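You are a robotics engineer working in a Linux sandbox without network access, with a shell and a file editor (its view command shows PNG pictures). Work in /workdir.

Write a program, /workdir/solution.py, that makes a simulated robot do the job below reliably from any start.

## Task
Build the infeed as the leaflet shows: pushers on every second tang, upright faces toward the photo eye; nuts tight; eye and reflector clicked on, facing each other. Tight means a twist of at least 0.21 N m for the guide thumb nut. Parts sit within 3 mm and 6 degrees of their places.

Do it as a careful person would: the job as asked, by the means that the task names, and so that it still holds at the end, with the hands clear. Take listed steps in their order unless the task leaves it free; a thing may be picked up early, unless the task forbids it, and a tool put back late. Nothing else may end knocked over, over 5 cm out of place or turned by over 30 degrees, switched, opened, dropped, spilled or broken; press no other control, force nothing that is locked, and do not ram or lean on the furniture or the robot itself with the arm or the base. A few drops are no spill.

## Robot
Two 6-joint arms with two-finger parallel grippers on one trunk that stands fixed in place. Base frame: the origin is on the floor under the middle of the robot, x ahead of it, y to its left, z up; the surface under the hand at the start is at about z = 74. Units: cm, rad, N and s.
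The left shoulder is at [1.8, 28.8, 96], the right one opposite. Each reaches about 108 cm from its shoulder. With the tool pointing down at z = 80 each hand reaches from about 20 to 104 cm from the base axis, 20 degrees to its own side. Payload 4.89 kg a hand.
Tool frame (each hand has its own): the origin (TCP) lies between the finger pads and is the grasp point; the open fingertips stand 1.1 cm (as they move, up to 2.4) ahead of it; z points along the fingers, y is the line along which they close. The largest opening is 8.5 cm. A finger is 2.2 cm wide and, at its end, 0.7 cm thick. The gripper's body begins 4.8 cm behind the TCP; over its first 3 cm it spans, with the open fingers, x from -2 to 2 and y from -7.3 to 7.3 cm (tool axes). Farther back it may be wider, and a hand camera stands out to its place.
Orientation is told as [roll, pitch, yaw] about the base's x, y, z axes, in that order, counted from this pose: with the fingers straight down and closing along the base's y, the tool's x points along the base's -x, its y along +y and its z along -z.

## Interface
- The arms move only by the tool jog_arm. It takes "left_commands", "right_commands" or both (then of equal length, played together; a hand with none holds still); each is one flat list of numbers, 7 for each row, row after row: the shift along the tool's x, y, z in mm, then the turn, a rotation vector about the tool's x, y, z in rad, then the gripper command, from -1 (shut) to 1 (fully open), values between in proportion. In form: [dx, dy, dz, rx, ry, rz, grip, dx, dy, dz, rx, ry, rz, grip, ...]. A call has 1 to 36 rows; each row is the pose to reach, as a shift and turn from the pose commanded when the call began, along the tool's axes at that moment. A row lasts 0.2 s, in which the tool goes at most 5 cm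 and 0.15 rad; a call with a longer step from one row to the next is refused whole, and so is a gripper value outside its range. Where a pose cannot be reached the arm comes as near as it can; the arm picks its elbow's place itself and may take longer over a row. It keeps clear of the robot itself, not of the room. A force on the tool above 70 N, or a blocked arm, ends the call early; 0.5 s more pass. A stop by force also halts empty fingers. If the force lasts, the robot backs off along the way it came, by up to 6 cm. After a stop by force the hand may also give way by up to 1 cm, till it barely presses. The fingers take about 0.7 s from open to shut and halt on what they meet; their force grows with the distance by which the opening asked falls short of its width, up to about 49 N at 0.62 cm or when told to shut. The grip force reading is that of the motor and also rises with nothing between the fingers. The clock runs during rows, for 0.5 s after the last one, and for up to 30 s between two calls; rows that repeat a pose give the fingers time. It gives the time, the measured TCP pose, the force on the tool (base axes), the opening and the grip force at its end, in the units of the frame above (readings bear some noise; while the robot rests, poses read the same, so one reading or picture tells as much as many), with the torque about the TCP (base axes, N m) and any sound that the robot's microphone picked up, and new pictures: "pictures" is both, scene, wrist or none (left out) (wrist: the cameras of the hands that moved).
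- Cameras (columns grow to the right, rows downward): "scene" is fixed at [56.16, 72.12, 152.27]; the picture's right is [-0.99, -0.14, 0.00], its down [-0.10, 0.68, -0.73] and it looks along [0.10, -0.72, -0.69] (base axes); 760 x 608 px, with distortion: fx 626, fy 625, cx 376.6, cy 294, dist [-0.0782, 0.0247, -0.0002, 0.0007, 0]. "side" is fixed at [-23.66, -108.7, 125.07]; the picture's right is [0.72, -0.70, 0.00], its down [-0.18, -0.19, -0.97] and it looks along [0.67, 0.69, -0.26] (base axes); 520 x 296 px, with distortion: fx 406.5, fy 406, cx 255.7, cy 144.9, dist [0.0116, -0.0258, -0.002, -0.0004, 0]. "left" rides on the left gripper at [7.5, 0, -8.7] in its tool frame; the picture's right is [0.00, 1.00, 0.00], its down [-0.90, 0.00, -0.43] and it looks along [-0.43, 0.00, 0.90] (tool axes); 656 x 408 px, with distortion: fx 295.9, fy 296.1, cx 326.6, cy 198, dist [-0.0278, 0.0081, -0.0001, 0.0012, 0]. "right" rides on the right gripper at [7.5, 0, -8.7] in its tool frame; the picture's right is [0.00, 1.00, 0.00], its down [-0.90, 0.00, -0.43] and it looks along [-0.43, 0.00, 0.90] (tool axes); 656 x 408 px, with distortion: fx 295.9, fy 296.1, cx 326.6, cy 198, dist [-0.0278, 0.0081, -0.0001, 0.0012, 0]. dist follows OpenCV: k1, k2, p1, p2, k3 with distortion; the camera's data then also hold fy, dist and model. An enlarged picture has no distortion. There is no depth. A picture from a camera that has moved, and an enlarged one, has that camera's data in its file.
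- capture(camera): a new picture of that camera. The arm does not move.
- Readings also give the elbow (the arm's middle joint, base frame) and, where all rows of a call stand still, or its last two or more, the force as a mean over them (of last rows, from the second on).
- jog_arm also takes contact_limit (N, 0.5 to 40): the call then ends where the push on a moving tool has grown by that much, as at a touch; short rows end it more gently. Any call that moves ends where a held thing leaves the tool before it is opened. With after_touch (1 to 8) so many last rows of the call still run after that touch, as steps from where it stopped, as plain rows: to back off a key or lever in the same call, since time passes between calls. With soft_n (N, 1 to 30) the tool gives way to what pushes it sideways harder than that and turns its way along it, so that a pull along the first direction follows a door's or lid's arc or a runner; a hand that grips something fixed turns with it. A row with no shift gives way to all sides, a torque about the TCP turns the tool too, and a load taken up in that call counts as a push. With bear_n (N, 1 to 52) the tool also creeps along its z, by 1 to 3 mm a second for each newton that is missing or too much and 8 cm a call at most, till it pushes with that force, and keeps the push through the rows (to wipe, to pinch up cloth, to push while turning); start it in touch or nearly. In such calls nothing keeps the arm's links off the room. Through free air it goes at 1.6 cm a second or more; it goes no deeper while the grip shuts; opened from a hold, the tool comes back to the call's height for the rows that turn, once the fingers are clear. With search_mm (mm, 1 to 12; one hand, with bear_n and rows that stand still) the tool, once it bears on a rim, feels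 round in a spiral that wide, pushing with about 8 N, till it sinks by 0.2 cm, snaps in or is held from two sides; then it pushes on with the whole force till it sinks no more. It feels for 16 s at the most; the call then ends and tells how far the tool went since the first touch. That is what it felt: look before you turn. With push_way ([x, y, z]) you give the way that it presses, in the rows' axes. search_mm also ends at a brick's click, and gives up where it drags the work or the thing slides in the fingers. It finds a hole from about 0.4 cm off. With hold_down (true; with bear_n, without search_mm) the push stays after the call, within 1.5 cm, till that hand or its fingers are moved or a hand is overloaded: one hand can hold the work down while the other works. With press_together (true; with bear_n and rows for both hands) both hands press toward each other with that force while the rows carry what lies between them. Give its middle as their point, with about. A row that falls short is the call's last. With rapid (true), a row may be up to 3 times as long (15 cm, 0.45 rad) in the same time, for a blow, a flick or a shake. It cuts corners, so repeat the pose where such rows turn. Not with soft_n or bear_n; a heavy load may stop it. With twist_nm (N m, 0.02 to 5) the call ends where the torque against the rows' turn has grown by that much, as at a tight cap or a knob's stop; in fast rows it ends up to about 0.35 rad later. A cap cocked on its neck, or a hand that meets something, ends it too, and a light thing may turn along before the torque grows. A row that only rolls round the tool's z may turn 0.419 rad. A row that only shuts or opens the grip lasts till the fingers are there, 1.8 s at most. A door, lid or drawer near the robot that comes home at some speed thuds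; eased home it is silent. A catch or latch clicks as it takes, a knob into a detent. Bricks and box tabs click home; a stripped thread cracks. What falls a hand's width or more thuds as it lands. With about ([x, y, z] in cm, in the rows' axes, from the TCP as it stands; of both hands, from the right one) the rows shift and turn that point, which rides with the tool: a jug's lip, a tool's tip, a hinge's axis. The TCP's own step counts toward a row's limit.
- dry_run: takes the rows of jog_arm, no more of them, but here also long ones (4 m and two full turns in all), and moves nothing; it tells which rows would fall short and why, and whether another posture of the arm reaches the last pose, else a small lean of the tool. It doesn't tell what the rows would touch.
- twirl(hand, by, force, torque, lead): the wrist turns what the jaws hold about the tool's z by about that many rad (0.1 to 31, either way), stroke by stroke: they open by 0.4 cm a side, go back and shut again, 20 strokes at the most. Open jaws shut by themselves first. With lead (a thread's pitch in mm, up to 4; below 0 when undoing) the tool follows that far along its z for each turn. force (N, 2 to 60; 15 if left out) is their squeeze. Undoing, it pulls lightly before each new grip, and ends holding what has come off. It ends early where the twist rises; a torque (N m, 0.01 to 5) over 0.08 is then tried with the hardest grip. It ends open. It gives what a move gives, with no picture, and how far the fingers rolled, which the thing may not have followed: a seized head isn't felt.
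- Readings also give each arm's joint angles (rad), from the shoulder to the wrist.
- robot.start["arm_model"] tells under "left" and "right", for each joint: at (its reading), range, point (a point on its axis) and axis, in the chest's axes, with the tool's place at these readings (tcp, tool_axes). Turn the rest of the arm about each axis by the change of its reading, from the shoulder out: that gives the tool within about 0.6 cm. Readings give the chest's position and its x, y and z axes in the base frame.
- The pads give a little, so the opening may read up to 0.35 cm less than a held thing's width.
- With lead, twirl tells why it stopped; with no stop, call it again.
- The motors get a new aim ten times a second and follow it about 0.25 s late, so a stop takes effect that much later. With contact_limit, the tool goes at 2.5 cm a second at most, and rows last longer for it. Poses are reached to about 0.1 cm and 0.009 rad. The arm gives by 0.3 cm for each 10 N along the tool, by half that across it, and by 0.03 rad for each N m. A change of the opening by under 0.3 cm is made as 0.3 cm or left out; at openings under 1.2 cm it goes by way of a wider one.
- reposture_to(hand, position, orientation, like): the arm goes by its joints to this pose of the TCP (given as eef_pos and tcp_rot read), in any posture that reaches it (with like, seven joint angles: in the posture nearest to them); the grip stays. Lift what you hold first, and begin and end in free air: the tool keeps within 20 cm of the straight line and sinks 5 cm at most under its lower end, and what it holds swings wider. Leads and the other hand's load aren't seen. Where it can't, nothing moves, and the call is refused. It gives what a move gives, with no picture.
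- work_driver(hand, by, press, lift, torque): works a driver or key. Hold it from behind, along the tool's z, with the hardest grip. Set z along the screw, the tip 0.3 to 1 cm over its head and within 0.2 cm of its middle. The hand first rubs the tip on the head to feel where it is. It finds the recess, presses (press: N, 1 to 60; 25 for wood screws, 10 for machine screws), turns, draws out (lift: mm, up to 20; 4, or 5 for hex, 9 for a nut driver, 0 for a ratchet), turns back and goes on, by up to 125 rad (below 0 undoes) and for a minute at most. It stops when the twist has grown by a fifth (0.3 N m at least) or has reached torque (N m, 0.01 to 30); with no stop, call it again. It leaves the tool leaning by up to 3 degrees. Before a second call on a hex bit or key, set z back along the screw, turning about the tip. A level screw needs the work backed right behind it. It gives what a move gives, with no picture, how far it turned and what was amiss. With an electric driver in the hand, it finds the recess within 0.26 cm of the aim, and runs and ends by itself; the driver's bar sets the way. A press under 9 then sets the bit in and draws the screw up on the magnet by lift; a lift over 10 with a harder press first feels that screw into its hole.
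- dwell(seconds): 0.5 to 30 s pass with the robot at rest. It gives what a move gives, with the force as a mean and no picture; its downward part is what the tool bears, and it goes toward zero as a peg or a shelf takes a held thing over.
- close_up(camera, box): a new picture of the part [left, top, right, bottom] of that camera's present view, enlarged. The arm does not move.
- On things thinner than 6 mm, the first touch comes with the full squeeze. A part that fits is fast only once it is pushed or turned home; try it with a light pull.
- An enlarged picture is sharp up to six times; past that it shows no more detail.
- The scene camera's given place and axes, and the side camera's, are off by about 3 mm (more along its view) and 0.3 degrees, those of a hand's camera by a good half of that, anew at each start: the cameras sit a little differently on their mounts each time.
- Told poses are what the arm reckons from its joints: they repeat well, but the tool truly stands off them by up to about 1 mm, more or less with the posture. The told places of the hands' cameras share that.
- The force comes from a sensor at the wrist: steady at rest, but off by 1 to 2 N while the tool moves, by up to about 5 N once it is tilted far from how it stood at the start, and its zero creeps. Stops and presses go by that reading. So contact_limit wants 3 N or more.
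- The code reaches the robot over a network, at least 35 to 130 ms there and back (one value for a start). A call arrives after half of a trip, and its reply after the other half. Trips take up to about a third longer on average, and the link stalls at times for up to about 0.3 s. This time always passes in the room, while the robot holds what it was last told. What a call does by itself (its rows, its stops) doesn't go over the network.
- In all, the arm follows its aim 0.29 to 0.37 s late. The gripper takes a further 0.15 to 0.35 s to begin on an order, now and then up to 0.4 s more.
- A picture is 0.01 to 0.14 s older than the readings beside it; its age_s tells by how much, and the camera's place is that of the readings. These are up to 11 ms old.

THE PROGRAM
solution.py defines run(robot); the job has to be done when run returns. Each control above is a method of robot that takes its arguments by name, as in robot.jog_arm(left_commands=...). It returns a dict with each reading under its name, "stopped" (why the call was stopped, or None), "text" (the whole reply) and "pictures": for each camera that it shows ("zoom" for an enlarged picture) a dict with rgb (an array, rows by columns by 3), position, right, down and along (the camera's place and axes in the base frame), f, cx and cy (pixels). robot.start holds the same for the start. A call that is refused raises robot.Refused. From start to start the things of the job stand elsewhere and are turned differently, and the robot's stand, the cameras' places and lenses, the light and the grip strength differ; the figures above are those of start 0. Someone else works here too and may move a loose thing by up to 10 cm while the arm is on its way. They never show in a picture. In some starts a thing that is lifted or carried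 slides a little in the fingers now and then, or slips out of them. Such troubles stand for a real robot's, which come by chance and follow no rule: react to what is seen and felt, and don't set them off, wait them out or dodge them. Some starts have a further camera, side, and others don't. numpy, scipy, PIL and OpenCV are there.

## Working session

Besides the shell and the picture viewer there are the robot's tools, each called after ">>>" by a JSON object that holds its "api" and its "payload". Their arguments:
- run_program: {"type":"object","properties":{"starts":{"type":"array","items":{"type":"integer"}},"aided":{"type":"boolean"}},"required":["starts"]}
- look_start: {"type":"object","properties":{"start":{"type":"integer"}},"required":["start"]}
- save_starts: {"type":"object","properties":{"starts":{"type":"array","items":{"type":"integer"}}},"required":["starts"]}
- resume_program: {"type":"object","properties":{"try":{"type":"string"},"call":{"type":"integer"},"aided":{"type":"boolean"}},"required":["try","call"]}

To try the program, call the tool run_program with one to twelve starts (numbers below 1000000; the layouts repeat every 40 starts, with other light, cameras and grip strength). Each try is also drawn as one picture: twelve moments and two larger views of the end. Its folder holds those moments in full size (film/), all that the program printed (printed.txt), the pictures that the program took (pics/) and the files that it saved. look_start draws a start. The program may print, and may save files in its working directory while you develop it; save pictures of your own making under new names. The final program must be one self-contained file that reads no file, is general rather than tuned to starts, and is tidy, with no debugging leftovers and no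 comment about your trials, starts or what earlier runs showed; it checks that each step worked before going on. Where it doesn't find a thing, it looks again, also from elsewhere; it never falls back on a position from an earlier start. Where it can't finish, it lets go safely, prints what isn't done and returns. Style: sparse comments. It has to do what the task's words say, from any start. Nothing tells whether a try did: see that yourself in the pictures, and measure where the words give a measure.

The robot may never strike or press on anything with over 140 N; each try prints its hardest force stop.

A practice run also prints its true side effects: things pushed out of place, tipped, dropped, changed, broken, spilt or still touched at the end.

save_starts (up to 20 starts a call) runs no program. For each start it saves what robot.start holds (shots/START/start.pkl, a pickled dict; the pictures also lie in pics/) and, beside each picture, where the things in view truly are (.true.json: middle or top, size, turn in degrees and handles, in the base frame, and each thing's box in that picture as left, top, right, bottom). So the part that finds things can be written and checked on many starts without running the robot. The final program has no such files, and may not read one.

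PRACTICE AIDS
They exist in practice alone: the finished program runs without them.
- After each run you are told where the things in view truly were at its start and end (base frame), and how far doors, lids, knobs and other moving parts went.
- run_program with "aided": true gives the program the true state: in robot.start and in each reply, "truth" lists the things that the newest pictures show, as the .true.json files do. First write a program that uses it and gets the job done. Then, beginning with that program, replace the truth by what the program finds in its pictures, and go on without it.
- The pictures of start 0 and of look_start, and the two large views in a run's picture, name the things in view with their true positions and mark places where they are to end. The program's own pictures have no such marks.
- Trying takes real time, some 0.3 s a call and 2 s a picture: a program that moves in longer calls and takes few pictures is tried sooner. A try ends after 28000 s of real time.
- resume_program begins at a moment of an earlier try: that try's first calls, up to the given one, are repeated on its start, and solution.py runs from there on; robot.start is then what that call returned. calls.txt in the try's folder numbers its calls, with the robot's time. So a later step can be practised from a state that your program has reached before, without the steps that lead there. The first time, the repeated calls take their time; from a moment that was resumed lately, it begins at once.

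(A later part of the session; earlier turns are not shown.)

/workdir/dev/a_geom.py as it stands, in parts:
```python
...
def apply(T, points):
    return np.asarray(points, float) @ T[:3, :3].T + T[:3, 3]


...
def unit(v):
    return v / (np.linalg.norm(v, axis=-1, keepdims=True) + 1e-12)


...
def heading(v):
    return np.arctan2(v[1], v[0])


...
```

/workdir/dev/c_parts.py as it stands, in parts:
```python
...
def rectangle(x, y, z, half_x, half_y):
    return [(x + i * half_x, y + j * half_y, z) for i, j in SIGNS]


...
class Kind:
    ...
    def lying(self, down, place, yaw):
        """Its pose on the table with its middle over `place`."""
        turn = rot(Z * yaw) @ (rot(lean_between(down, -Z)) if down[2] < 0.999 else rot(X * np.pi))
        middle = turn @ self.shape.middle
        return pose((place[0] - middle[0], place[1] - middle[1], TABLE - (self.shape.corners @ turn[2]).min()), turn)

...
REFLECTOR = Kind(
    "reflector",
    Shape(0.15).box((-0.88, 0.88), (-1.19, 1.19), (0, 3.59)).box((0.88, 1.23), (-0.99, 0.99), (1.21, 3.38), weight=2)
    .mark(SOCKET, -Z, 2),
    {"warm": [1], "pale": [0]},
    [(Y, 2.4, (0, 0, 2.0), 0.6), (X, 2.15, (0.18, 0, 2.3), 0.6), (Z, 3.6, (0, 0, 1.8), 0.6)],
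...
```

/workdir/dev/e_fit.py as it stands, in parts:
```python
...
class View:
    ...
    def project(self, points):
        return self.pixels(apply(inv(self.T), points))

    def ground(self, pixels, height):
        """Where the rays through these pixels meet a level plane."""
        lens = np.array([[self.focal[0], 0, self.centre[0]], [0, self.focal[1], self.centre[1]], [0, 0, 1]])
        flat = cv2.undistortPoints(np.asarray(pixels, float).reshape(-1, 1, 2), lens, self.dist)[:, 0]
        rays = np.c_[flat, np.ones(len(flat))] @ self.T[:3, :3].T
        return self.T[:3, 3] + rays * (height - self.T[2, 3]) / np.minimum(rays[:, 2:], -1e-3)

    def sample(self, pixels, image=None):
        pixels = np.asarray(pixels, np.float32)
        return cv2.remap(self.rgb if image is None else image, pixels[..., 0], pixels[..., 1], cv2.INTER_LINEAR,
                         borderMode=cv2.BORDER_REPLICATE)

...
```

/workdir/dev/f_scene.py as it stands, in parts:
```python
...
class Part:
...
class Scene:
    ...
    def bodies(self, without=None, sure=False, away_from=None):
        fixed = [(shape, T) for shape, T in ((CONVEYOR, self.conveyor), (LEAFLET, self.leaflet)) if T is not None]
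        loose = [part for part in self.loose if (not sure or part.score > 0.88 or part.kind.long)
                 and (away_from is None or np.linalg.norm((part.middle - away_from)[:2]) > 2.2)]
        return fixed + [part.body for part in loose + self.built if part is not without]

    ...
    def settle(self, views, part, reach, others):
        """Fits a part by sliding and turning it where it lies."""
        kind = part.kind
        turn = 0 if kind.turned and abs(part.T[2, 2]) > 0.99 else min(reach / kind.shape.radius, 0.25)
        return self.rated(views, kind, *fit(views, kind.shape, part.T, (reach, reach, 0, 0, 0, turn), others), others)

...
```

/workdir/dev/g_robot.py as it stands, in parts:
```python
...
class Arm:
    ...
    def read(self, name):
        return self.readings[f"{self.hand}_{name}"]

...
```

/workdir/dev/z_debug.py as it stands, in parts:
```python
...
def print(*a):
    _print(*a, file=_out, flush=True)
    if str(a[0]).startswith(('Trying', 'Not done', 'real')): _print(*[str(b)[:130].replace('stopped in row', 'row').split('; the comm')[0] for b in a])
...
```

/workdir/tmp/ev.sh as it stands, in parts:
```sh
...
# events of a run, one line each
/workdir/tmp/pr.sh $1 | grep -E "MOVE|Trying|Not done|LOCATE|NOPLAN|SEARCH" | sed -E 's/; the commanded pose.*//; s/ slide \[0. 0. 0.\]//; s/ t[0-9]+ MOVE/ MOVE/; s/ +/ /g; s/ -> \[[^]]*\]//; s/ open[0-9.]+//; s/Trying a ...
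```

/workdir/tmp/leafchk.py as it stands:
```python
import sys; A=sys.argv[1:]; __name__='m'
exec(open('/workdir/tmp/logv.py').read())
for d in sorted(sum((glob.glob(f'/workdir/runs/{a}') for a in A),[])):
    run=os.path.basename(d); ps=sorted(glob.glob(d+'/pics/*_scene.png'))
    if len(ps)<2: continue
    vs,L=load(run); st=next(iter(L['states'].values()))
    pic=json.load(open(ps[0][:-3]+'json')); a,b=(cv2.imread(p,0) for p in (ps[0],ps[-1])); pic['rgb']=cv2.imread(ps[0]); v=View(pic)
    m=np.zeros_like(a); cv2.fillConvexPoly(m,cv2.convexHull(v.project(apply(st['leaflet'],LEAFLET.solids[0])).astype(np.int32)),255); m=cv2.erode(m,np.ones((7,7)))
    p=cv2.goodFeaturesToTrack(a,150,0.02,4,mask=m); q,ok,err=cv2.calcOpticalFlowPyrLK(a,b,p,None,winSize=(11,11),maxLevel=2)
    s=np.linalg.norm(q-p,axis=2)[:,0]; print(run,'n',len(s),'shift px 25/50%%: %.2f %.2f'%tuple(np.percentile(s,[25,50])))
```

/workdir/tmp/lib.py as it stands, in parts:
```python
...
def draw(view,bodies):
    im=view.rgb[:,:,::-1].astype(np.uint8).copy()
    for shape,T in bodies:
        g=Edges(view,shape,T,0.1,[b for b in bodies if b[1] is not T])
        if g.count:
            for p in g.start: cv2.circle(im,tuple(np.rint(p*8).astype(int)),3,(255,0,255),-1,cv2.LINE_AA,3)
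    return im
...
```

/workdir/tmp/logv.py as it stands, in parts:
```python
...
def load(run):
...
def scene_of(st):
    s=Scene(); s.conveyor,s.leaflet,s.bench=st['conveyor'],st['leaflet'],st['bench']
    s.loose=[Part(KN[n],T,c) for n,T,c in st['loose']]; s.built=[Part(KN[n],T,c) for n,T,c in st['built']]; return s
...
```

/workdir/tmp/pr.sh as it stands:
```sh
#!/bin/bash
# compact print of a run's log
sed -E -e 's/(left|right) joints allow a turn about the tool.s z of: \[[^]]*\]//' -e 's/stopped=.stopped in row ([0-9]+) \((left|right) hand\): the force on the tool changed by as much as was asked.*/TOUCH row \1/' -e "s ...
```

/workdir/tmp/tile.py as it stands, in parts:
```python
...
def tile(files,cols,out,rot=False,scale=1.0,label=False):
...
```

>>> {"api": "run_program", "payload": {"starts": [56,67,41,47,58,60]}}

```text
start 56: the program ran to its end; ended at 1379 s after 387 calls; force stops 0; side effects: none; picture: runs/019_start56/film.png
truly, at the start (base frame, cm): chain pusher middle [56.5, 3.2, 76.3], turned 82.0 degrees; chain pusher middle [61.2, 0.1, 76.3], turned -68.0 degrees; chain pusher middle [61.7, -6.1, 76.3], turned -180.0 degrees; chain pusher middle [66.5, -1.4, 76.3], turned -109.0 degrees; wear strip middle [68.6, 21.1, 74.6], turned -7.0 degrees; side guide middle [68.0, -31.5, 75.0], turned -91.0 degrees; wear strip middle [70.2, 42.4, 74.6], turned -26.0 degrees; side guide middle [101.8, -33.2, 75.0], turned 99.0 degrees; guide thumb nut middle [55.6, -34.1, 75.6], turned 93.0 degrees; guide thumb nut middle [63.7, 8.9, 75.6], turned -18.0 degrees; guide thumb nut middle [82.6, -32.6, 75.6], turned -143.0 degrees; guide thumb nut middle [90.1, -19.4, 75.6], turned -94.0 degrees; photo eye middle [85.8,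 -47.0, 75.2], turned 6.0 degrees; reflector middle [52.1, -9.3, 75.1], turned 119.0 degrees
truly, at the end (base frame, cm): chain pusher middle [79.0, -9.8, 80.5], turned -90.0 degrees; chain pusher middle [79.0, 13.1, 80.5], turned -90.0 degrees; chain pusher middle [79.0, 5.5, 80.5], turned -90.0 degrees; chain pusher middle [79.0, -2.1, 80.5], turned -90.0 degrees; wear strip middle [75.5, 1.7, 79.1], turned 90.0 degrees; side guide middle [82.3, 1.7, 80.7], turned 90.0 degrees; wear strip middle [82.5, 1.7, 79.1], turned -90.0 degrees; side guide middle [75.8, 1.7, 80.7], turned -90.0 degrees; guide thumb nut middle [75.5, 10.2, 81.7], turned -89.0 degrees; guide thumb nut middle [82.5, -6.8, 81.7], turned 69.0 degrees; guide thumb nut middle [82.5, 10.2, 81.7], turned 131.0 degrees; guide thumb nut middle [75.5, -6.8, 81.7], turned 176.0 degrees; photo eye middle [83.2, -14.5, 81.5], turned -90.0 degrees; reflector middle [75.2, -14.5, 81.5], turned -90.0 degrees
real time 1104 cpu 38 MB 462

start 67: the program ran to its end; ended at 1354 s after 388 calls; force stops 0; side effects: none; picture: runs/019_start67/film.png
truly, at the start (base frame, cm): chain pusher middle [59.4, 30.1, 76.3], turned 0.0 degrees; chain pusher middle [65.6, 18.3, 76.3], turned 26.0 degrees; chain pusher middle [88.4, 25.9, 76.3], turned -127.0 degrees; chain pusher middle [79.8, 1.9, 76.3], turned -30.0 degrees; wear strip middle [68.2, 40.1, 74.6], turned -11.0 degrees; side guide middle [68.8, -4.3, 75.0], turned 7.0 degrees; wear strip middle [84.9, 54.4, 74.6], turned -179.0 degrees; side guide middle [76.3, -28.3, 75.0], turned -84.0 degrees; guide thumb nut middle [92.3, 3.8, 75.6], turned -148.0 degrees; guide thumb nut middle [69.0, -27.1, 75.6], turned -76.0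 degrees; guide thumb nut middle [88.0, 19.4, 75.6], turned -9.0 degrees; guide thumb nut middle [85.8, -7.7, 75.6], turned -27.0 degrees; photo eye middle [100.0, -13.6, 75.2], turned 31.0 degrees; reflector middle [58.3, -17.6, 75.1], turned -161.0 degrees
truly, at the end (base frame, cm): chain pusher middle [79.0, 10.3, 80.5], turned -90.0 degrees; chain pusher middle [79.0, 17.9, 80.5], turned -90.0 degrees; chain pusher middle [79.0, 25.5, 80.5], turned -90.0 degrees; chain pusher middle [79.0, 33.1, 80.5], turned -90.0 degrees; wear strip middle [75.5, 21.7, 79.1], turned 90.0 degrees; side guide middle [82.3, 21.7, 80.7], turned 90.0 degrees; wear strip middle [82.6, 21.7, 79.1], turned 90.0 degrees; side guide middle [75.7, 21.7, 80.7], turned -90.0 degrees; guide thumb nut middle [82.5, 13.2, 81.7], turned -60.0 degrees; guide thumb nut middle [75.5, 30.2, 81.7], turned -165.0 degrees; guide thumb nut middle [82.5, 30.2, 81.7], turned 84.0 degrees; guide thumb nut middle [75.5, 13.2, 81.7], turned 63.0 degrees; photo eye middle [83.2, 5.5, 81.5], turned -90.0 degrees; reflector middle [75.2, 5.5, 81.5], turned -90.0 degrees
real time 1100 cpu 37 MB 449

start 41: the program ran to its end; ended at 1359 s after 398 calls; force stops 0; side effects: none; picture: runs/019_start41/film.png
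truly, at the start (base frame, cm): chain pusher middle [65.1, 7.8, 76.3], turned -45.0 degrees; chain pusher middle [59.3, 14.3, 76.3], turned 19.0 degrees; chain pusher middle [59.0, -4.9, 76.3], turned 64.0 degrees; chain pusher middle [69.2, -5.5, 76.3], turned 108.0 degrees; wear strip middle [72.6, 26.1, 74.6], turned -7.0 degrees; side guide middle [82.2, -20.3, 75.0], turned -6.0 degrees; wear strip middle [77.6, 41.6, 74.6], turned 151.0 degrees; side guide middle [71.0, -29.3, 75.0], turned -2.0 degrees; guide thumb nut middle [63.5, -13.2, 75.6], turned 132.0 degrees; guide thumb nut middle [65.9, 1.4, 75.6], turned 143.0 degrees; guide thumb nut middle [62.9, -23.9, 75.6], turned -47.0 degrees; guide thumb nut middle [86.9, 5.2, 75.6], turned 3.0 degrees; photo eye middle [60.0, -39.0, 75.2], turned -59.0 degrees; reflector middle [85.8, -42.3, 75.1], turned -3.0 degrees
truly, at the end (base frame, cm): chain pusher middle [79.0, -9.8, 80.5], turned -90.0 degrees; chain pusher middle [79.0, -2.2, 80.5], turned -90.0 degrees; chain pusher middle [79.0, 5.5, 80.5], turned -90.0 degrees; chain pusher middle [79.0, 13.1, 80.5], turned -90.0 degrees; wear strip middle [75.5, 1.7, 79.1], turned 90.0 degrees; side guide middle [75.8, 1.6, 80.7], turned -90.0 degrees; wear strip middle [82.5, 1.7, 79.1], turned 90.0 degrees; side guide middle [82.2, 1.7, 80.7], turned 90.0 degrees; guide thumb nut middle [75.5, -6.8, 81.7], turned 18.0 degrees; guide thumb nut middle [82.5, -6.8, 81.7], turned 50.0 degrees; guide thumb nut middle [82.5, 10.2, 81.7], turned -48.0 degrees; guide thumb nut middle [75.5, 10.2, 81.7], turned 5.0 degrees; photo eye middle [83.2, -14.5, 81.5], turned -90.0 degrees; reflector middle [75.2, -14.5, 81.5], turned -90.0 degrees
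Trying again: the thumb nut is not between the fingers
real time 1129 cpu 44 MB 537

start 47: the program ran to its end; ended at 1739 s after 549 calls; force stops 0; side effects: none; picture: runs/019_start47/film.png
truly, at the start (base frame, cm): chain pusher middle [58.8, 19.8, 76.3], turned 79.0 degrees; chain pusher middle [68.4, 3.6, 76.3], turned -97.0 degrees; chain pusher middle [58.9, 5.1, 76.3], turned -137.0 degrees; chain pusher middle [91.4, -4.1, 76.3], turned 7.0 degrees; wear strip middle [76.2, 19.7, 74.6], turned 14.0 degrees; side guide middle [67.7, -21.6, 75.0], turned 1.0 degrees; wear strip middle [82.6, 38.3, 74.6], turned 35.0 degrees; side guide middle [82.0, -31.1, 75.0], turned -11.0 degrees; guide thumb nut middle [70.6, -7.5, 75.6], turned 136.0 degrees; guide thumb nut middle [61.9, -37.7, 75.6], turned -123.0 degrees; guide thumb nut middle [70.8, 10.1, 75.6], turned 66.0 degrees; guide thumb nut middle [88.2, -12.8, 75.6], turned 139.0 degrees; photo eye middle [70.0, -40.4, 75.2], turned 132.0 degrees; reflector middle [97.0, -39.0, 75.1], turned -173.0 degrees
truly, at the end (base frame, cm): chain pusher middle [79.0, -9.8, 80.5], turned -90.0 degrees; chain pusher middle [79.0, 5.5, 80.5], turned -90.0 degrees; chain pusher middle [79.0, -2.1, 80.5], turned -90.0 degrees; chain pusher middle [79.0, 13.1, 80.5], turned -90.0 degrees; wear strip middle [75.5, 1.7, 79.1], turned -90.0 degrees; side guide middle [82.3, 1.7, 80.7], turned 90.0 degrees; wear strip middle [82.5, 1.7, 79.1], turned 90.0 degrees; side guide middle [75.8, 1.6, 80.7], turned -90.0 degrees; guide thumb nut middle [75.5, 10.2, 81.7], turned 141.0 degrees; guide thumb nut middle [82.5, -6.8, 81.7], turned 148.0 degrees; guide thumb nut middle [82.5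, 10.2, 81.7], turned 71.0 degrees; guide thumb nut middle [75.5, -6.8, 81.7], turned -134.0 degrees; photo eye middle [83.2, -14.5, 81.5], turned -90.0 degrees; reflector middle [66.0, -25.4, 75.1], turned -90.0 degrees
Trying again: the left arm was stopped on its way: row 5 (left hand): the held thing left the tool
Trying again: the reflector does not go onto its place
Trying again: the right arm was stopped on its way: row 8 (right hand): the held thing left the tool
Not done: a reflector could not be brought to its place. Still to fit: 1 x reflector
real time 1442 cpu 79 MB 459

start 58: the program ran to its end; ended at 1305 s after 385 calls; force stops 0; side effects: none; picture: runs/019_start58/film.png
truly, at the start (base frame, cm): chain pusher middle [61.8, 47.1, 76.3], turned 108.0 degrees; chain pusher middle [72.7, 33.1, 76.3], turned -97.0 degrees; chain pusher middle [63.8, 21.5, 76.3], turned 178.0 degrees; chain pusher middle [93.0, -2.1, 76.3], turned 45.0 degrees; wear strip middle [72.3, 38.7, 74.6], turned 0.0 degrees; side guide middle [83.9, -29.6, 75.0], turned -167.0 degrees; wear strip middle [77.8, 55.7, 74.6], turned -6.0 degrees; side guide middle [82.4, -16.6, 75.0], turned 5.0 degrees; guide thumb nut middle [70.2, 22.7, 75.6], turned 18.0 degrees; guide thumb nut middle [90.6, 11.3, 75.6], turned -94.0 degrees; guide thumb nut middle [66.9, 29.7, 75.6], turned 119.0 degrees; guide thumb nut middle [61.2, 28.3, 75.6], turned -148.0 degrees; photo eye middle [59.6, -7.4, 75.2], turned -37.0 degrees; reflector middle [86.5, -4.6, 75.1], turned -127.0 degrees
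truly, at the end (base frame, cm): chain pusher middle [79.0, 5.2, 80.5], turned -90.0 degrees; chain pusher middle [79.0, 20.5, 80.5], turned -90.0 degrees; chain pusher middle [79.0, 12.8, 80.5], turned -90.0 degrees; chain pusher middle [79.0, 28.1, 80.5], turned -90.0 degrees; wear strip middle [75.5, 16.7, 79.1], turned 90.0 degrees; side guide middle [75.8, 16.7, 80.7], turned -90.0 degrees; wear strip middle [82.5, 16.7, 79.1], turned -90.0 degrees; side guide middle [82.3, 16.7, 80.7], turned 90.0 degrees; guide thumb nut middle [75.5, 8.2, 81.7], turned 21.0 degrees; guide thumb nut middle [82.5, 25.2, 81.7], turned -95.0 degrees; guide thumb nut middle [75.5, 25.2, 81.7], turned 30.0 degrees; guide thumb nut middle [82.5, 8.2, 81.7], turned -146.0 degrees; photo eye middle [83.2, 0.5, 81.5], turned -90.0 degrees; reflector middle [75.2, 0.5, 81.5], turned -90.0 degrees
Trying again: the side guide is not between the fingers
real time 1084 cpu 43 MB 458

start 60: the program ran to its end; ended at 970 s after 472 calls; force stops 0; side effects: none; picture: runs/019_start60/film.png
truly, at the start (base frame, cm): chain pusher middle [84.2, 46.8, 76.3], turned 23.0 degrees; chain pusher middle [64.2, 29.1, 76.3], turned 102.0 degrees; chain pusher middle [58.2, 13.9, 76.3], turned -139.0 degrees; chain pusher middle [55.7, -19.4, 76.3], turned 83.0 degrees; wear strip middle [77.4, 37.6, 74.6], turned -6.0 degrees; side guide middle [88.4, -0.7, 75.0], turned 86.0 degrees; wear strip middle [67.1, 47.9, 74.6], turned -6.0 degrees; side guide middle [68.4, -10.4, 75.0], turned -20.0 degrees; guide thumb nut middle [58.1, 28.2, 75.6], turned 57.0 degrees; guide thumb nut middle [60.1, 7.2, 75.6], turned 178.0 degrees; guide thumb nut middle [64.1,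 -27.3, 75.6], turned 160.0 degrees; guide thumb nut middle [58.9, 0.7, 75.6], turned -81.0 degrees; photo eye middle [64.2, -20.3, 75.2], turned -66.0 degrees; reflector middle [82.1, -23.3, 75.1], turned 24.0 degrees
truly, at the end (base frame, cm): chain pusher middle [74.0, 5.3, 80.5], turned -90.0 degrees; chain pusher middle [74.0, 28.1, 80.5], turned -90.0 degrees; chain pusher middle [74.0, 12.8, 80.5], turned -90.0 degrees; chain pusher middle [74.0, 20.5, 80.5], turned -90.0 degrees; wear strip middle [70.5, 16.7, 79.1], turned -90.0 degrees; side guide middle [90.2, -1.1, 74.3], turned 84.0 degrees; wear strip middle [77.5, 16.7, 79.1], turned -90.0 degrees; side guide middle [77.3, 16.6, 80.7], turned 90.0 degrees; guide thumb nut middle [58.1, 28.2, 75.6], turned 57.0 degrees; guide thumb nut middle [60.1, 7.2, 75.6], turned 178.0 degrees; guide thumb nut middle [64.1, -27.3, 75.6], turned 160.0 degrees; guide thumb nut middle [58.9, 0.7, 75.6], turned -81.0 degrees; photo eye middle [64.2, -20.3, 75.2], turned -66.0 degrees; reflector middle [82.1, -23.3, 75.1], turned 24.0 degrees
Trying again: the right arm was stopped on its way: row 8 (right hand): the held thing left the tool
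Trying again: the side guide is not held as it should be
Trying again: the side guide is not held as it should be
Trying again: the side guide is not held as it should be
Trying again: the side guide is not held as it should be
Trying again: the side guide is not held as it should be
Trying again: the side guide is not held as it should be
Trying again: the side guide is not held as it should be
Trying again: the side guide is not held as it should be
Trying again: the side guide is not held as it should be
Trying again: the side guide is not held as it should be
Trying again: the side guide is not held as it should be
Trying again: the side guide is not held as it should be
Not done: a side guide could not be brought to its place. Still to fit: 1 x side guide, 4 x thumb nut, 1 x photo eye, 1 x reflector
real time 903 cpu 220 MB 423
```

```bash
cd /workdir; python tmp/leafchk.py '019*'; tmp/pr.sh 019_start47 | awk '/MOVE reflector/{p=1} p' | sed -E 's/; the commanded pose.*//; s/ slide \[0. 0. 0.\]//; s/ +/ /g' | cut -c1-200 | head -120
```

```text
019_start41 n 107 shift px 25/50%: 0.08 0.18
019_start47 n 137 shift px 25/50%: 0.01 0.03
019_start56 n 150 shift px 25/50%: 0.06 0.16
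019_start58 n 150 shift px 25/50%: 0.02 0.04
019_start60 n 150 shift px 25/50%: 0.04 0.09
019_start67 n 150 shift px 25/50%: 0.44 0.79
#341 t1005 MOVE reflector right [ 97.02 -38.99 75.06] s0.99 -> [ 65.81 -25.23 74. ] staging w2.4 open4.0 lean 37,52 cost 7.9
 fit inspect reflector v[125, 126] d[-0.03 0.02 0. ] r[-0. 0. -0.1] s0.83 n360
 fit take reflector v[127] d[-0.01 -0.28 0. ] r[ 0. 0. -1.1] s0.73 n102
 #348 grip 0.0 -> gap 2.4 42.5 F [2. 0.5 2.7]
 #352 jog_arm {'contact_limit': 4} tcp [ 67.43 -26.21 77.67] F [-2.2 -0.8 -0.2] gap 2.4 TOUCH row 9
 #353 grip 4.0 -> gap 4.0 0.1 F [-2.3 -0.9 -0.6]
#354 t1032 MOVE reflector right [ 65.96 -25.32 75.8 ] s1.12 -> [ 74.97 -14.52 79.66] final w2.4 open4.0 lean 0,0 cost 0.0
 fit inspect reflector v[128, 129] d[ 0.03 -0.03 0. ] r[ 0. 0. -0.1] s0.78 n256
#357 t1038 MOVE reflector right [ 65.98 -25.34 75.8 ] s1.11 -> [ 64.16 -25.32 75.23] staging w2.4 open4.0 lean 52,38 cost 10.6
 fit inspect reflector v[130, 131] d[-0. -0.03 0. ] r[0. 0. 0.] s0.87 n240
 fit take reflector v[132] d[-0.02 0.04 0. ] r[ 0. 0. -0.1] s0.95 n72
 #365 grip 0.0 -> gap 2.4 43.0 F [1.5 1.2 3. ]
 #369 jog_arm {'contact_limit': 4} tcp [ 64.87 -25.32 76.91] F [0.6 1.3 2.4] gap 2.4 TOUCH row 9
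 #370 grip 4.0 -> gap 4.0 0.0 F [0.4 1.1 1.4]
#371 t1068 MOVE reflector right [ 65.96 -25.32 75.06] s1.11 -> [ 65.87 -25.47 74. ] staging w2.4 open4.0 lean 45,45 cost 7.0
 fit inspect reflector v[133, 134] d[ 0.01 -0.03 0. ] r[ 0. 0. -0.3] s0.85 n266
 fit take reflector v[135] d[ 0.02 -0.03 0. ] r[ 0. 0. -0.3] s0.97 n90
 #378 grip 0.0 -> gap 2.4 42.6 F [-0.8 -0.7 0.7]
 #382 jog_arm {'contact_limit': 4} tcp [ 65.16 -26.7 77.47] F [-1.5 1.2 1.4] gap 2.4 TOUCH row 9
 #383 grip 4.0 -> gap 4.0 0.1 F [-1.3 0.8 0.7]
#384 t1095 MOVE reflector right [ 65.96 -25.32 75.8 ] s1.11 -> [ 74.97 -14.52 79.66] final w2.4 open4.0 lean 0,0 cost 0.0
 fit inspect reflector v[136, 137] d[ 0. -0. 0.] r[ 0. 0. -0.1] s0.71 n252
#387 t1101 MOVE reflector right [ 65.96 -25.32 75.8 ] s1.15 -> [ 64.16 -25.32 75.23] staging w2.4 open4.0 lean 52,38 cost 10.6
 fit inspect reflector v[138, 139] d[ 0.03 -0.02 0. ] r[ 0. -0. 0.] s0.86 n240
 fit take reflector v[140] d[-0.04 -0.01 0. ] r[ 0. 0. -0.] s0.94 n77
 #395 grip 0.0 -> gap 2.4 42.7 F [-1.4 1. 0.3]
 #399 jog_arm {'contact_limit': 4} tcp [ 64.91 -25.32 76.97] F [1.4 2. 2.3] gap 2.4 TOUCH row 9
 #400 grip 4.0 -> gap 4.0 0.0 F [1.1 1.8 1.8]
#401 t1131 MOVE reflector right [ 65.96 -25.32 75.06] s1.10 -> [ 65.87 -25.47 74. ] staging w2.4 open4.0 lean 45,45 cost 7.0
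 fit inspect reflector v[141, 142] d[0.01 0.02 0. ] r[ 0. -0. -0.] s0.84 n266
#404 t1135 MOVE reflector left [ 65.97 -25.3 75.06] s1.13 -> [ 65.78 -25.32 74. ] staging w2.4 open4.0 lean 45,45 cost 7.0
 fit inspect reflector v[143, 144] d[-0.08 -0.13 0. ] r[ 0. 0. -0.1] s0.89 n266
#409 t1144 MOVE reflector right [ 65.89 -25.42 75.06] s1.18 -> [ 65.81 -25.23 74. ] staging w2.4 open4.0 lean 45,45 cost 7.0
 fit inspect reflector v[145, 146] d[0.06 0.14 0. ] r[0. 0. 0.1] s0.82 n266
#414 t1153 MOVE reflector left [ 65.95 -25.28 75.06] s1.13 -> [ 65.81 -25.23 74. ] staging w2.4 open4.0 lean 45,45 cost 7.0
 fit inspect reflector v[147, 148] d[-0.04 -0.15 0. ] r[ 0. -0. -0.1] s0.89 n266
#419 t1162 MOVE reflector right [ 65.92 -25.43 75.06] s1.18 -> [ 65.81 -25.23 74. ] staging w2.4 open4.0 lean 45,45 cost 7.0
 fit inspect reflector v[149, 150] d[0.04 0.15 0. ] r[-0. -0. 0.1] s0.87 n240
 fit take reflector v[151] d[ 0.02 -0.04 0. ] r[ 0. -0. 0.] s0.96 n88
 #428 grip 0.0 -> gap 2.4 43.0 F [-0.4 -1.5 0.7]
 #432 jog_arm {'contact_limit': 4} tcp [ 64.48 -24.54 77.47] F [1.4 1.1 2.9] gap 2.4 TOUCH row 8
 #433 grip 4.0 -> gap 4.0 0.1 F [1.3 1. 2.6]
#434 t1190 MOVE reflector right [ 65.96 -25.32 75.8 ] s1.11 -> [ 74.97 -14.52 79.66] final w2.4 open4.0 lean 0,0 cost 0.0
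 fit inspect reflector v[152, 153] d[-0.03 -0.05 0. ] r[0. 0. 0.2] s0.85 n249
#437 t1197 MOVE reflector right [ 65.91 -25.36 75.8 ] s1.14 -> [ 64.16 -25.32 75.23] staging w2.4 open4.0 lean 52,38 cost 10.6
 fit inspect reflector v[154, 155] d[-0.01 -0.02 0. ] r[ 0. -0. 0.1] s0.87 n240
 fit take reflector v[156] d[-0.01 0.05 0. ] r[ 0. 0. -0.] s0.95 n72
 #445 grip 0.0 -> gap 2.4 42.9 F [2. 0.7 3. ]
 #449 jog_arm {'contact_limit': 4} tcp [ 64.89 -25.26 76.96] F [1. 0.8 2.1] gap 2.4 TOUCH row 9
 #450 grip 4.0 -> gap 4.0 0.1 F [1. 0.9 1.6]
#451 t1228 MOVE reflector right [ 65.96 -25.32 75.06] s1.11 -> [ 65.87 -25.47 74. ] staging w2.4 open4.0 lean 45,45 cost 7.0
 fit inspect reflector v[157, 158] d[-0. 0.11 0. ] r[ 0. 0. -0.1] s0.86 n253
 fit take reflector v[159] d[0. 0.06 0. ] r[-0. 0. -0.1] s0.97 n89
 #458 grip 0.0 -> gap 2.4 43.5 F [-0.1 -1. 1.1]
 #462 jog_arm {'contact_limit': 4} tcp [ 65.19 -26.78 77.5 ] F [-1.3 1. 0.4] gap 2.4 TOUCH row 9
 #463 grip 4.0 -> gap 4.0 0.1 F [-1.4 0.7 -0.1]
#464 t1255 MOVE reflector right [ 65.96 -25.32 75.8 ] s1.11 -> [ 74.97 -14.52 79.66] final w2.4 open4.0 lean 0,0 cost 0.0
 fit inspect reflector v[160, 161] d[ 0.06 -0.01 0. ] r[0. 0. 0.] s0.69 n260
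 fit take reflector v[162] d[ 0.07 -0.02 0. ] r[0. 0. 0.] s0.70 n120
 #471 grip 0.0 -> gap 2.4 43.1 F [0.9 0. 0.8]
 fit sight_in_hand reflector v[163] d[ 0. -0.02 0. ] r[ 0. -0. 0.] s0.73 n58
 fit sight_in_hand reflector v[164] d[ 0. -0.02 0. ] r[-0. 0. -0.] s0.67 n57
 fit sight_in_hand reflector v[164] d[-0.35 0.02 0.57] r[ 0. 1.9 -0. ] s0.72 n61
 fit seen_conveyor conveyor v[165] d[-0.05 -0.02 0.09] r[0. 0. 0.] s0.71 n258
 #479 jog_arm {'contact_limit': 8} tcp [ 74.8 -14.51 84.71] F [1.5 0. 2. ] gap 2.4 TOUCH row 6
 #480 jog_arm {'bear_n': 10, 'search_mm': 4, } tcp [ 74.78 -14.53 84.71] F [-0.5 -3. 9.7] gap 2.4 stopped=None the right tool went since the first touch: [-0.01, -0.01, 0.0]
 fit sight_in_hand reflector v[166] d[ 0. -0.02 -0. ] r[ 0. 0. -0.] s0.66 n58
 fit sight_in_hand reflector v[166] d[-0.36 0.02 0.57] r[ 0. 2.1 -0. ] s0.73 n61
 fit sight_in_hand reflector v[167] d[ 0. -0.02 0. ] r[ 0. -0. -0.] s0.71 n58
 fit seen_conveyor conveyor v[168] d[-0.05 -0.03 0.08] r[0. 0. 0.] s0.70 n251
 #487 jog_arm {'contact_limit': 8} tcp [ 74.81 -14.44 84.7 ] F [1.1 0. 1.5] gap 2.4 TOUCH row 6
 #488 jog_arm {'bear_n': 10, 'search_mm': 4, } tcp [ 74.77 -14.44 84.7 ] F [-2.1 -2.3 9.1] gap 2.4 stopped=None the right tool went since the first touch: [-0.03, 0.0, 0.0]
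 fit sight_in_hand reflector v[169] d[-0. -0.02 0. ] r[-0. 0. -0.] s0.66 n58
 fit sight_in_hand reflector v[169] d[-0.36 0.02 0.57] r[ 0. 2.2 -0. ] s0.73 n61
 fit sight_in_hand reflector v[170] d[-0. -0.02 -0. ] r[ 0. -0. 0.] s0.66 n58
 fit sight_in_hand reflector v[170] d[-0.35 0.02 0.57] r[ 0. 2.1 -0. ] s0.71 n61
 fit seen_conveyor conveyor v[171] d[-0.04 -0.01 0.08] r[0. 0. 0.] s0.70 n258
 #495 jog_arm {'contact_limit': 8} tcp [ 74.78 -14.46 84.7 ] F [0.7 0.1 1.7] gap 2.4 TOUCH row 6
 #496 jog_arm {'bear_n': 10, 'search_mm': 4, } tcp [ 74.78 -14.44 84.69] F [2.5 0.7 7.5] gap 2.4 stopped=None the right tool went since the first touch: [-0.02, 0.01, 0.0]
Trying again: the reflector does not go onto its place
 #497 RECOVER tcp [ 74.7 -14.52 87.1 ] conveyor [78.97 1.67 78.4 ]
 #501 jog_arm {'contact_limit': 4} tcp [ 65.81 -25.58 77.82] F [ 1.3 -0.2 1.1] gap 2.4 TOUCH row 9
 #502 grip 4.0 -> gap 4.0 0.2 F [ 1. -0.7 0.8]
 #503 SEARCH reflector from view 172
 #511 LOCATE reflector v[172, 173, 174, 175] 1s [ 65.91 -25.36 75.8 ] down [-0. -0. 1.] s1.03
#511 t1379 MOVE reflector right [ 65.91 -25.36 75.8 ] s1.03 -> [ 64.16 -25.32 75.23] staging w2.4 open4.0 lean 52,38 cost 10.6
 fit inspect reflector v[176, 177] d[ 0.03 -0. -0. ] r[ 0. -0. 0.3] s0.87 n240
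 fit take reflector v[178] d[-0.06 -0.04 -0. ] r[-0. 0. -0.] s0.95 n72
 #519 grip 0.0 -> gap 2.4 42.7 F [-1.4 1.3 0. ]
 #521 jog_arm {} tcp [ 64.97 -26.68 89.01] F [-0.9 0.7 -0.5] gap 0.0 stopped='stopped in row 8 (right hand): the held thing left the tool
Trying again: the right arm was stopped on its way: stopped in row 8 (right hand): the held thing left the tool
 #521 RECOVER tcp [ 64.97 -26.68 89.01] conveyor [78.97 1.67 78.4 ]
 #523 grip 0.6 -> gap 0.6 0.0 F [-0.8 0.9 -0.3]
 #524 SEARCH reflector from view 179
 #533 LOCATE reflector v[179, 180, 181, 182] 2s [ 83.08 -26.13 75.06] down [ 1. 0. -0.] s1.10
#533 t1413 MOVE reflector right [ 83.08 -26.13 75.06] s1.10 -> [ 64.16 -25.32 75.23] staging w2.4 open4.0 lean 0,0 cost 7.0
 fit inspect reflector v[183, 184] d[-0. 0.02 0. ] r[-0. 0. -0.2] s0.91 n192
 fit take reflector v[185] d[0.01 0.01 0. ] r[-0. 0. -0.1] s0.93 n104
 #541 grip 0.0 -> gap 2.4 42.6 F [ 0.6 -0.4 1.2]
 #545 jog_arm {'contact_limit': 4} tcp [ 66.21 -25.33 77.05] F [ 0.5 -0.1 1.3] gap 2.4 TOUCH row 9
 #546 grip 4.0 -> gap 4.0 0.1 F [0.4 0. 0.4]
Not done: a reflector could not be brought to its place. Still to fit: 1 x reflector
real time 1442 cpu 79 MB 459
```

```bash
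cd /workdir && tmp/pr.sh 019_start60 | awk '/MOVE side guide/{p=1} p' | sed -E 's/; the commanded pose.*//; s/ slide \[0. 0. 0.\]//; s/ +/ /g' | cut -c1-200 | head -70
```

```text
#148 t228 MOVE side guide left [ 68.5 -10.37 75.03] s1.02 -> [77.53 16.77 79.59] final w0.4 open2.0 lean 0,0 cost 0.0
 fit inspect side guide v[62] d[-0.11 0.09 0. ] r[ 0. 0. -0.3] s0.89 n296
 fit take side guide v[63] d[ 0.07 -0.06 0. ] r[0. 0. 0.2] s0.81 n156
 #154 grip 0.0 -> gap 0.4 43.3 F [0.6 0.1 0.4]
 fit sight_in_hand side guide v[64] d[0.02 0. 0. ] r[ 0. -0. -0.1] s0.80 n111
 fit sight_in_hand side guide v[64] d[-0. -0.03 0.24] r[0. 0.9 0.1] s0.83 n113
 fit sight_in_hand side guide v[65] d[ 0.03 -0. 0. ] r[-0. 0. -0.1] s0.81 n111
 fit sight_in_hand side guide v[65] d[ 0.06 -0.03 0.22] r[0. 0.5 0.1] s0.87 n111
 fit seen_conveyor conveyor v[66] d[ 0.04 0.02 -0. ] r[0. 0. 0.] s0.82 n205
 #162 jog_arm {'contact_limit': 8} tcp [76.02 16.72 83.14] F [ 0.1 -0.1 0.6] gap 0.4 TOUCH row 10
 #163 jog_arm {'bear_n': 10, 'search_mm': 4, } tcp [76.1 16.7 83.11] F [-3.4 3.7 9.8] gap 0.4 stopped=None the left tool went since the first touch: [0.08, -0.03, -0.07]
 fit sight_in_hand side guide v[67] d[ 0.01 -0.02 0. ] r[ 0. -0. 0.1] s0.79 n111
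 fit sight_in_hand side guide v[67] d[ 0.04 -0.04 0.22] r[0. 0. 0.1] s0.85 n114
 fit sight_in_hand side guide v[68] d[ 0.01 -0. 0. ] r[ 0. 0. -0.1] s0.75 n111
 fit sight_in_hand side guide v[68] d[-0.04 -0.04 0.19] r[ 0. -0.2 0.1] s0.84 n114
 fit seen_conveyor conveyor v[69] d[0.06 0.01 0. ] r[0. 0. 0.] s0.81 n204
 #171 grip 2.0 -> gap 2.0 0.1 F [0. 0.4 0.5]
 fit seen_conveyor conveyor v[70] d[ 0.05 0.01 -0. ] r[0. 0. 0.] s0.78 n301
 fit check_place side guide v[70] d[-0. -0.06 0.11] r[0. 0. 0.1] s0.92 n222
 fit check_place side guide v[70] d[-0.09 -0.05 0.27] r[-0. 0.5 0. ] s0.90 n229
#173 t301 MOVE side guide right [88.49 -0.61 75.03] s0.86 -> [70.53 16.76 79.59] final w0.4 open2.0 lean 0,0 cost 0.4
 fit inspect side guide v[71] d[-0.06 -0.12 0. ] r[0. 0. 0.] s0.88 n296
 fit take side guide v[72] d[ 0.01 -0.06 0. ] r[0. 0. 0.1] s0.81 n153
 #180 grip 0.0 -> gap 0.4 43.1 F [ 0.6 -0.3 0.7]
 #182 jog_arm {} tcp [84.65 1.71 88.84] F [ 0.8 -0.3 0.1] gap 0.0 stopped='stopped in row 8 (right hand): the held thing left the tool
Trying again: the right arm was stopped on its way: stopped in row 8 (right hand): the held thing left the tool
 #182 RECOVER tcp [84.65 1.71 88.84] conveyor [74.03 16.76 78.4 ]
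 #184 grip 0.6 -> gap 0.6 0.2 F [ 1. -0.1 0. ]
 #185 SEARCH side guide from view 73
 #193 LOCATE side guide v[73, 74, 75, 76] 10s [88.92 -0.94 75.58] down [ 0. -0.45 -0.89] s0.80
#193 t336 MOVE side guide left [88.92 -0.94 75.58] s0.80 -> [70.53 16.76 79.59] final w0.4 open2.0 lean 27,0 cost 2.8
 fit inspect side guide v[77] d[ 0.15 0.14 -0. ] r[-0. -0. -0.] s0.81 n296
 fit take side guide v[78] d[-0.05 -0.08 0. ] r[-0. 0. -0.4] s0.71 n153
 #200 grip 0.0 -> gap 0.0 36.0 F [-0.5 -0.3 0. ]
Trying again: the side guide is not held as it should be
 #200 RECOVER tcp [89.23 -0.89 78.04] conveyor [74.03 16.76 78.4 ]
 #202 grip 0.6 -> gap 0.6 0.1 F [-0.4 -0.3 0.1]
 #203 SEARCH side guide from view 79
 #211 LOCATE side guide v[79, 80, 81, 82] 8s [89.23 -0.81 75.54] down [-0.01 -0.26 -0.97] s0.88
#211 t370 MOVE side guide left [89.23 -0.81 75.54] s0.88 -> [70.53 16.76 79.59] final w0.4 open2.0 lean 15,0 cost 1.6
 fit inspect side guide v[83] d[0.01 0.01 0. ] r[0. 0. 0.1] s0.64 n299
 fit take side guide v[84] d[-0.14 -0.07 0. ] r[-0. -0. -0.4] s0.60 n154
 #218 grip 0.0 -> gap 0.0 36.9 F [0.6 0.8 4.2]
Trying again: the side guide is not held as it should be
 #218 RECOVER tcp [89.95 -0.91 78.27] conveyor [74.03 16.76 78.4 ]
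 #220 grip 0.6 -> gap 0.56 0.1 F [-0.2 0.6 -0.6]
 #221 SEARCH side guide from view 85
 #230 LOCATE side guide v[85, 86, 87, 88] 10s [89.26 -0.85 75.54] down [ 0.01 -0.29 -0.96] s0.90
#230 t408 MOVE side guide left [89.26 -0.85 75.54] s0.90 -> [70.53 16.76 79.59] final w0.4 open2.0 lean 17,0 cost 2.0
 fit inspect side guide v[89] d[-0.04 0.03 0. ] r[ 0. -0. 0.] s0.65 n290
 fit take side guide v[90] d[-0.11 -0.05 0. ] r[-0. -0. -0.2] s0.67 n141
 #236 grip 0.0 -> gap 0.0 37.3 F [0.5 0.6 4.6]
Trying again: the side guide is not held as it should be
 #236 RECOVER tcp [89.77 -1.87 78.25] conveyor [74.03 16.76 78.4 ]
 #238 grip 0.6 -> gap 0.6 0.1 F [ 0. 0.4 -0.6]
 #239 SEARCH side guide from view 91
 #247 LOCATE side guide v[91, 92, 93, 94] 8s [89.28 -0.79 75.51] down [-0.01 -0.26 -0.97] s0.90
#247 t438 MOVE side guide left [89.28 -0.79 75.51] s0.90 -> [70.53 16.76 79.59] final w0.4 open2.0 lean 15,0 cost 1.8
 fit inspect side guide v[95] d[ 0.05 0.01 -0. ] r[0. 0. 0.] s0.56 n290
 fit take side guide v[96] d[-0.18 -0.01 0. ] r[ 0. -0. 0.3] s0.66 n140
 #253 grip 0.0 -> gap 0.0 36.8 F [-0.3 0.5 5.1]
Trying again: the side guide is not held as it should be
 #253 RECOVER tcp [90.1 0.07 78.27] conveyor [74.03 16.76 78.4 ]
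 #255 grip 0.6 -> gap 0.6 0.0 F [-0.4 0.2 -0.6]
 #256 SEARCH side guide from view 97
 #264 LOCATE side guide v[97, 98, 99, 100] 9s [89.93 -0.88 74.26] down [-0. -0.54 0.84] s0.97
#264 NOPLAN side guide 0s [89.93 -0.88 74.26] down [-0. -0.54 0.84]
 #264 SEARCH side guide from view 101
 #272 LOCATE side guide v[101, 102, 103, 104] 9s [89.92 -0.86 74.18] down [ 0. -0.55 0.83] s0.95
#272 NOPLAN side guide 0s [89.92 -0.86 74.18] down [ 0. -0.55 0.83]
```

```bash
cd /workdir && python tmp/logv.py 019_start47 4 0.6 126r 127r 128r 129r 131r 132r 134r 135r 136r 137r 139r 142r 153r 161r 163r 164r
```

```text
(no output)
```

View /workdir/tmp/a.png

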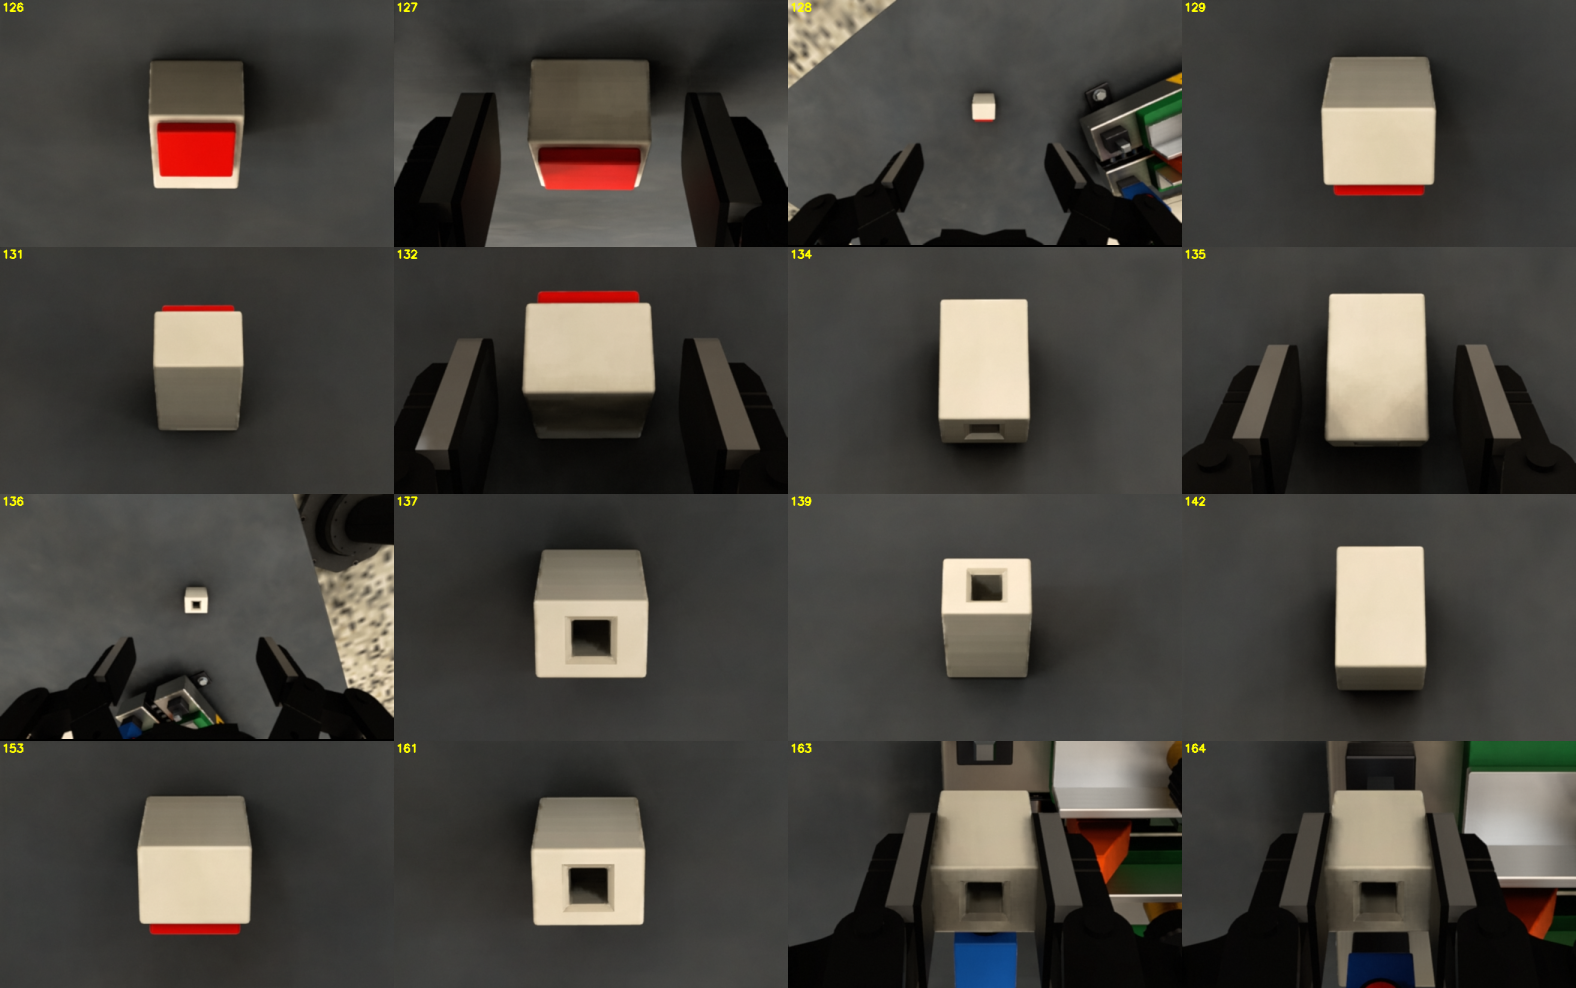

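```bash
cd /workdir && cat > tmp/t14.py <<'EOF'
__name__='m'
exec(open('/workdir/tmp/logv.py').read())
run='019_start47'
vs,L=load(run); ims=[]
for f in L['fits']:
    if f[0]=='inspect' and f[1]=='reflector' and f[2][0] in (128,133,136,141,152,160):
        st=L['states'][354]; s=scene_of(st); s.loose=[]
        views=[vs[i] for i in f[2]]; others=s.bodies(); kind=REFLECTOR
        part=s.settle(views,Part(kind,f[3]),0.5,others)
        print(f[2],'prior down',-f[3][2,:3].round(1)+0,'score %.2f'%part.score)
        pixel = views[-1].project(part.middle); bearing = heading(part.T[:, 2 if abs(part.T[2, 2]) < 0.7 else 0]); out=[]
        for (down, _), quarter in itertools.product(kind.rests, range(4)):
            T = kind.lying(down, (0, 0), 0)
            place = views[-1].ground([pixel], apply(T, kind.shape.middle)[2])[0]
            T = kind.lying(down, place, bearing - heading(T[:, 2 if abs(T[2, 2]) < 0.7 else 0]) + quarter * np.pi / 2)
            p=s.settle(views, Part(kind, T), 0.6, others); out.append((p.score,down,quarter,p))
        out.sort(key=lambda o:-o[0])
        for sc,down,q,p in out[:3]:
            v=views[-1]; r=[]
            for z in (3.6,0):
                pts=apply(p.T,[(0,0,z),*rectangle(0,0,z,0.7,0.9)]); r.append(((unit(v.T[:3,3]-pts[0])@p.T[:3,2]).round(2),v.sample(v.project(pts)[None])[0].sum(1).round()))
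            print('   %.2f'%sc,down,q,r)
        ims+=[draw(views[-1],[part.body]),draw(views[-1],[out[0][3].body])]
tile(ims,4,'/workdir/tmp/a.png',scale=0.6)
EOF
cd tmp; python t14.py
```

```text
[128, 129] prior down [ 0.  0. -1.] score 1.05
   1.11 [0. 0. 1.] 0 [(np.float64(-0.94), array([386., 628., 348., 340., 624.], dtype=float32)), (np.float64(-0.92), array([610., 623., 627., 627., 602.], dtype=float32))]
   1.04 [-0. -0. -1.] 0 [(np.float64(0.92), array([608., 605., 628., 627., 621.], dtype=float32)), (np.float64(0.94), array([387., 623., 340., 350., 626.], dtype=float32))]
   0.82 [-0. -0. -1.] 2 [(np.float64(0.92), array([609., 626., 624., 602., 627.], dtype=float32)), (np.float64(0.94), array([384., 347., 629., 625., 338.], dtype=float32))]
[133, 134] prior down [1. 0. 0.] score 0.00
   1.12 [1. 0. 0.] 2 [(np.float64(-0.49), array([662., 657., 660., 650., 657.], dtype=float32)), (np.float64(-0.37), array([ 86., 155., 209., 193., 144.], dtype=float32))]
   0.78 [0. 0. 1.] 2 [(np.float64(-0.92), array([668., 669., 164., 170., 656.], dtype=float32)), (np.float64(-0.9), array([653., 654., 664., 657., 660.], dtype=float32))]
   0.73 [1. 0. 0.] 1 [(np.float64(-0.05), array([634., 649., 336., 350., 205.], dtype=float32)), (np.float64(0.1), array([148., 152., 179., 154., 145.], dtype=float32))]
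[136, 137] prior down [ 0.  0. -1.] score 0.00
   1.15 [0. 0. 1.] 0 [(np.float64(-0.94), array([376., 594., 301., 306., 616.], dtype=float32)), (np.float64(-0.92), array([ 36., 604., 594., 621., 621.], dtype=float32))]
   0.66 [0. 1. 0.] 1 [(np.float64(-0.06), array([632., 610., 343., 437., 597.], dtype=float32)), (np.float64(0.11), array([129., 130., 111., 120., 144.], dtype=float32))]
   0.65 [0. 0. 1.] 1 [(np.float64(-0.94), array([404., 606., 552., 325., 324.], dtype=float32)), (np.float64(-0.91), array([208., 150., 154., 594., 621.], dtype=float32))]
[141, 142] prior down [1. 0. 0.] score 1.08
   1.13 [1. 0. 0.] 2 [(np.float64(-0.48), array([661., 655., 653., 665., 659.], dtype=float32)), (np.float64(-0.37), array([159., 145., 207., 210., 147.], dtype=float32))]
   1.08 [1. 0. 0.] 0 [(np.float64(0.37), array([159., 145., 205., 202., 145.], dtype=float32)), (np.float64(0.48), array([661., 659., 662., 653., 657.], dtype=float32))]
   0.79 [0. 0. 1.] 2 [(np.float64(-0.92), array([658., 656., 152., 151., 644.], dtype=float32)), (np.float64(-0.9), array([654., 655., 657., 651., 656.], dtype=float32))]
[152, 153] prior down [ 0.  0. -1.] score 1.12
   1.14 [0. 0. 1.] 0 [(np.float64(-0.94), array([370., 626., 334., 343., 628.], dtype=float32)), (np.float64(-0.92), array([616., 630., 622., 626., 621.], dtype=float32))]
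   1.08 [-0. -0. -1.] 0 [(np.float64(0.92), array([617., 620., 627., 622., 628.], dtype=float32)), (np.float64(0.94), array([369., 630., 348., 339., 628.], dtype=float32))]
   0.86 [-0. -0. -1.] 2 [(np.float64(0.92), array([616., 623., 630., 621., 626.], dtype=float32)), (np.float64(0.94), array([370., 329., 627., 629., 338.], dtype=float32))]
[160, 161] prior down [ 0.  0. -1.] score 0.00
   1.13 [0. 0. 1.] 0 [(np.float64(-0.94), array([410., 628., 337., 326., 647.], dtype=float32)), (np.float64(-0.92), array([ 43., 639., 628., 656., 652.], dtype=float32))]
   0.67 [0. 0. 1.] 1 [(np.float64(-0.94), array([426., 649., 588., 357., 342.], dtype=float32)), (np.float64(-0.91), array([222., 159., 166., 636., 649.], dtype=float32))]
   0.65 [1. 0. 0.] 0 [(np.float64(-0.45), array([159., 163., 176., 173., 166.], dtype=float32)), (np.float64(-0.31), array([358., 196., 374., 393., 324.], dtype=float32))]
```

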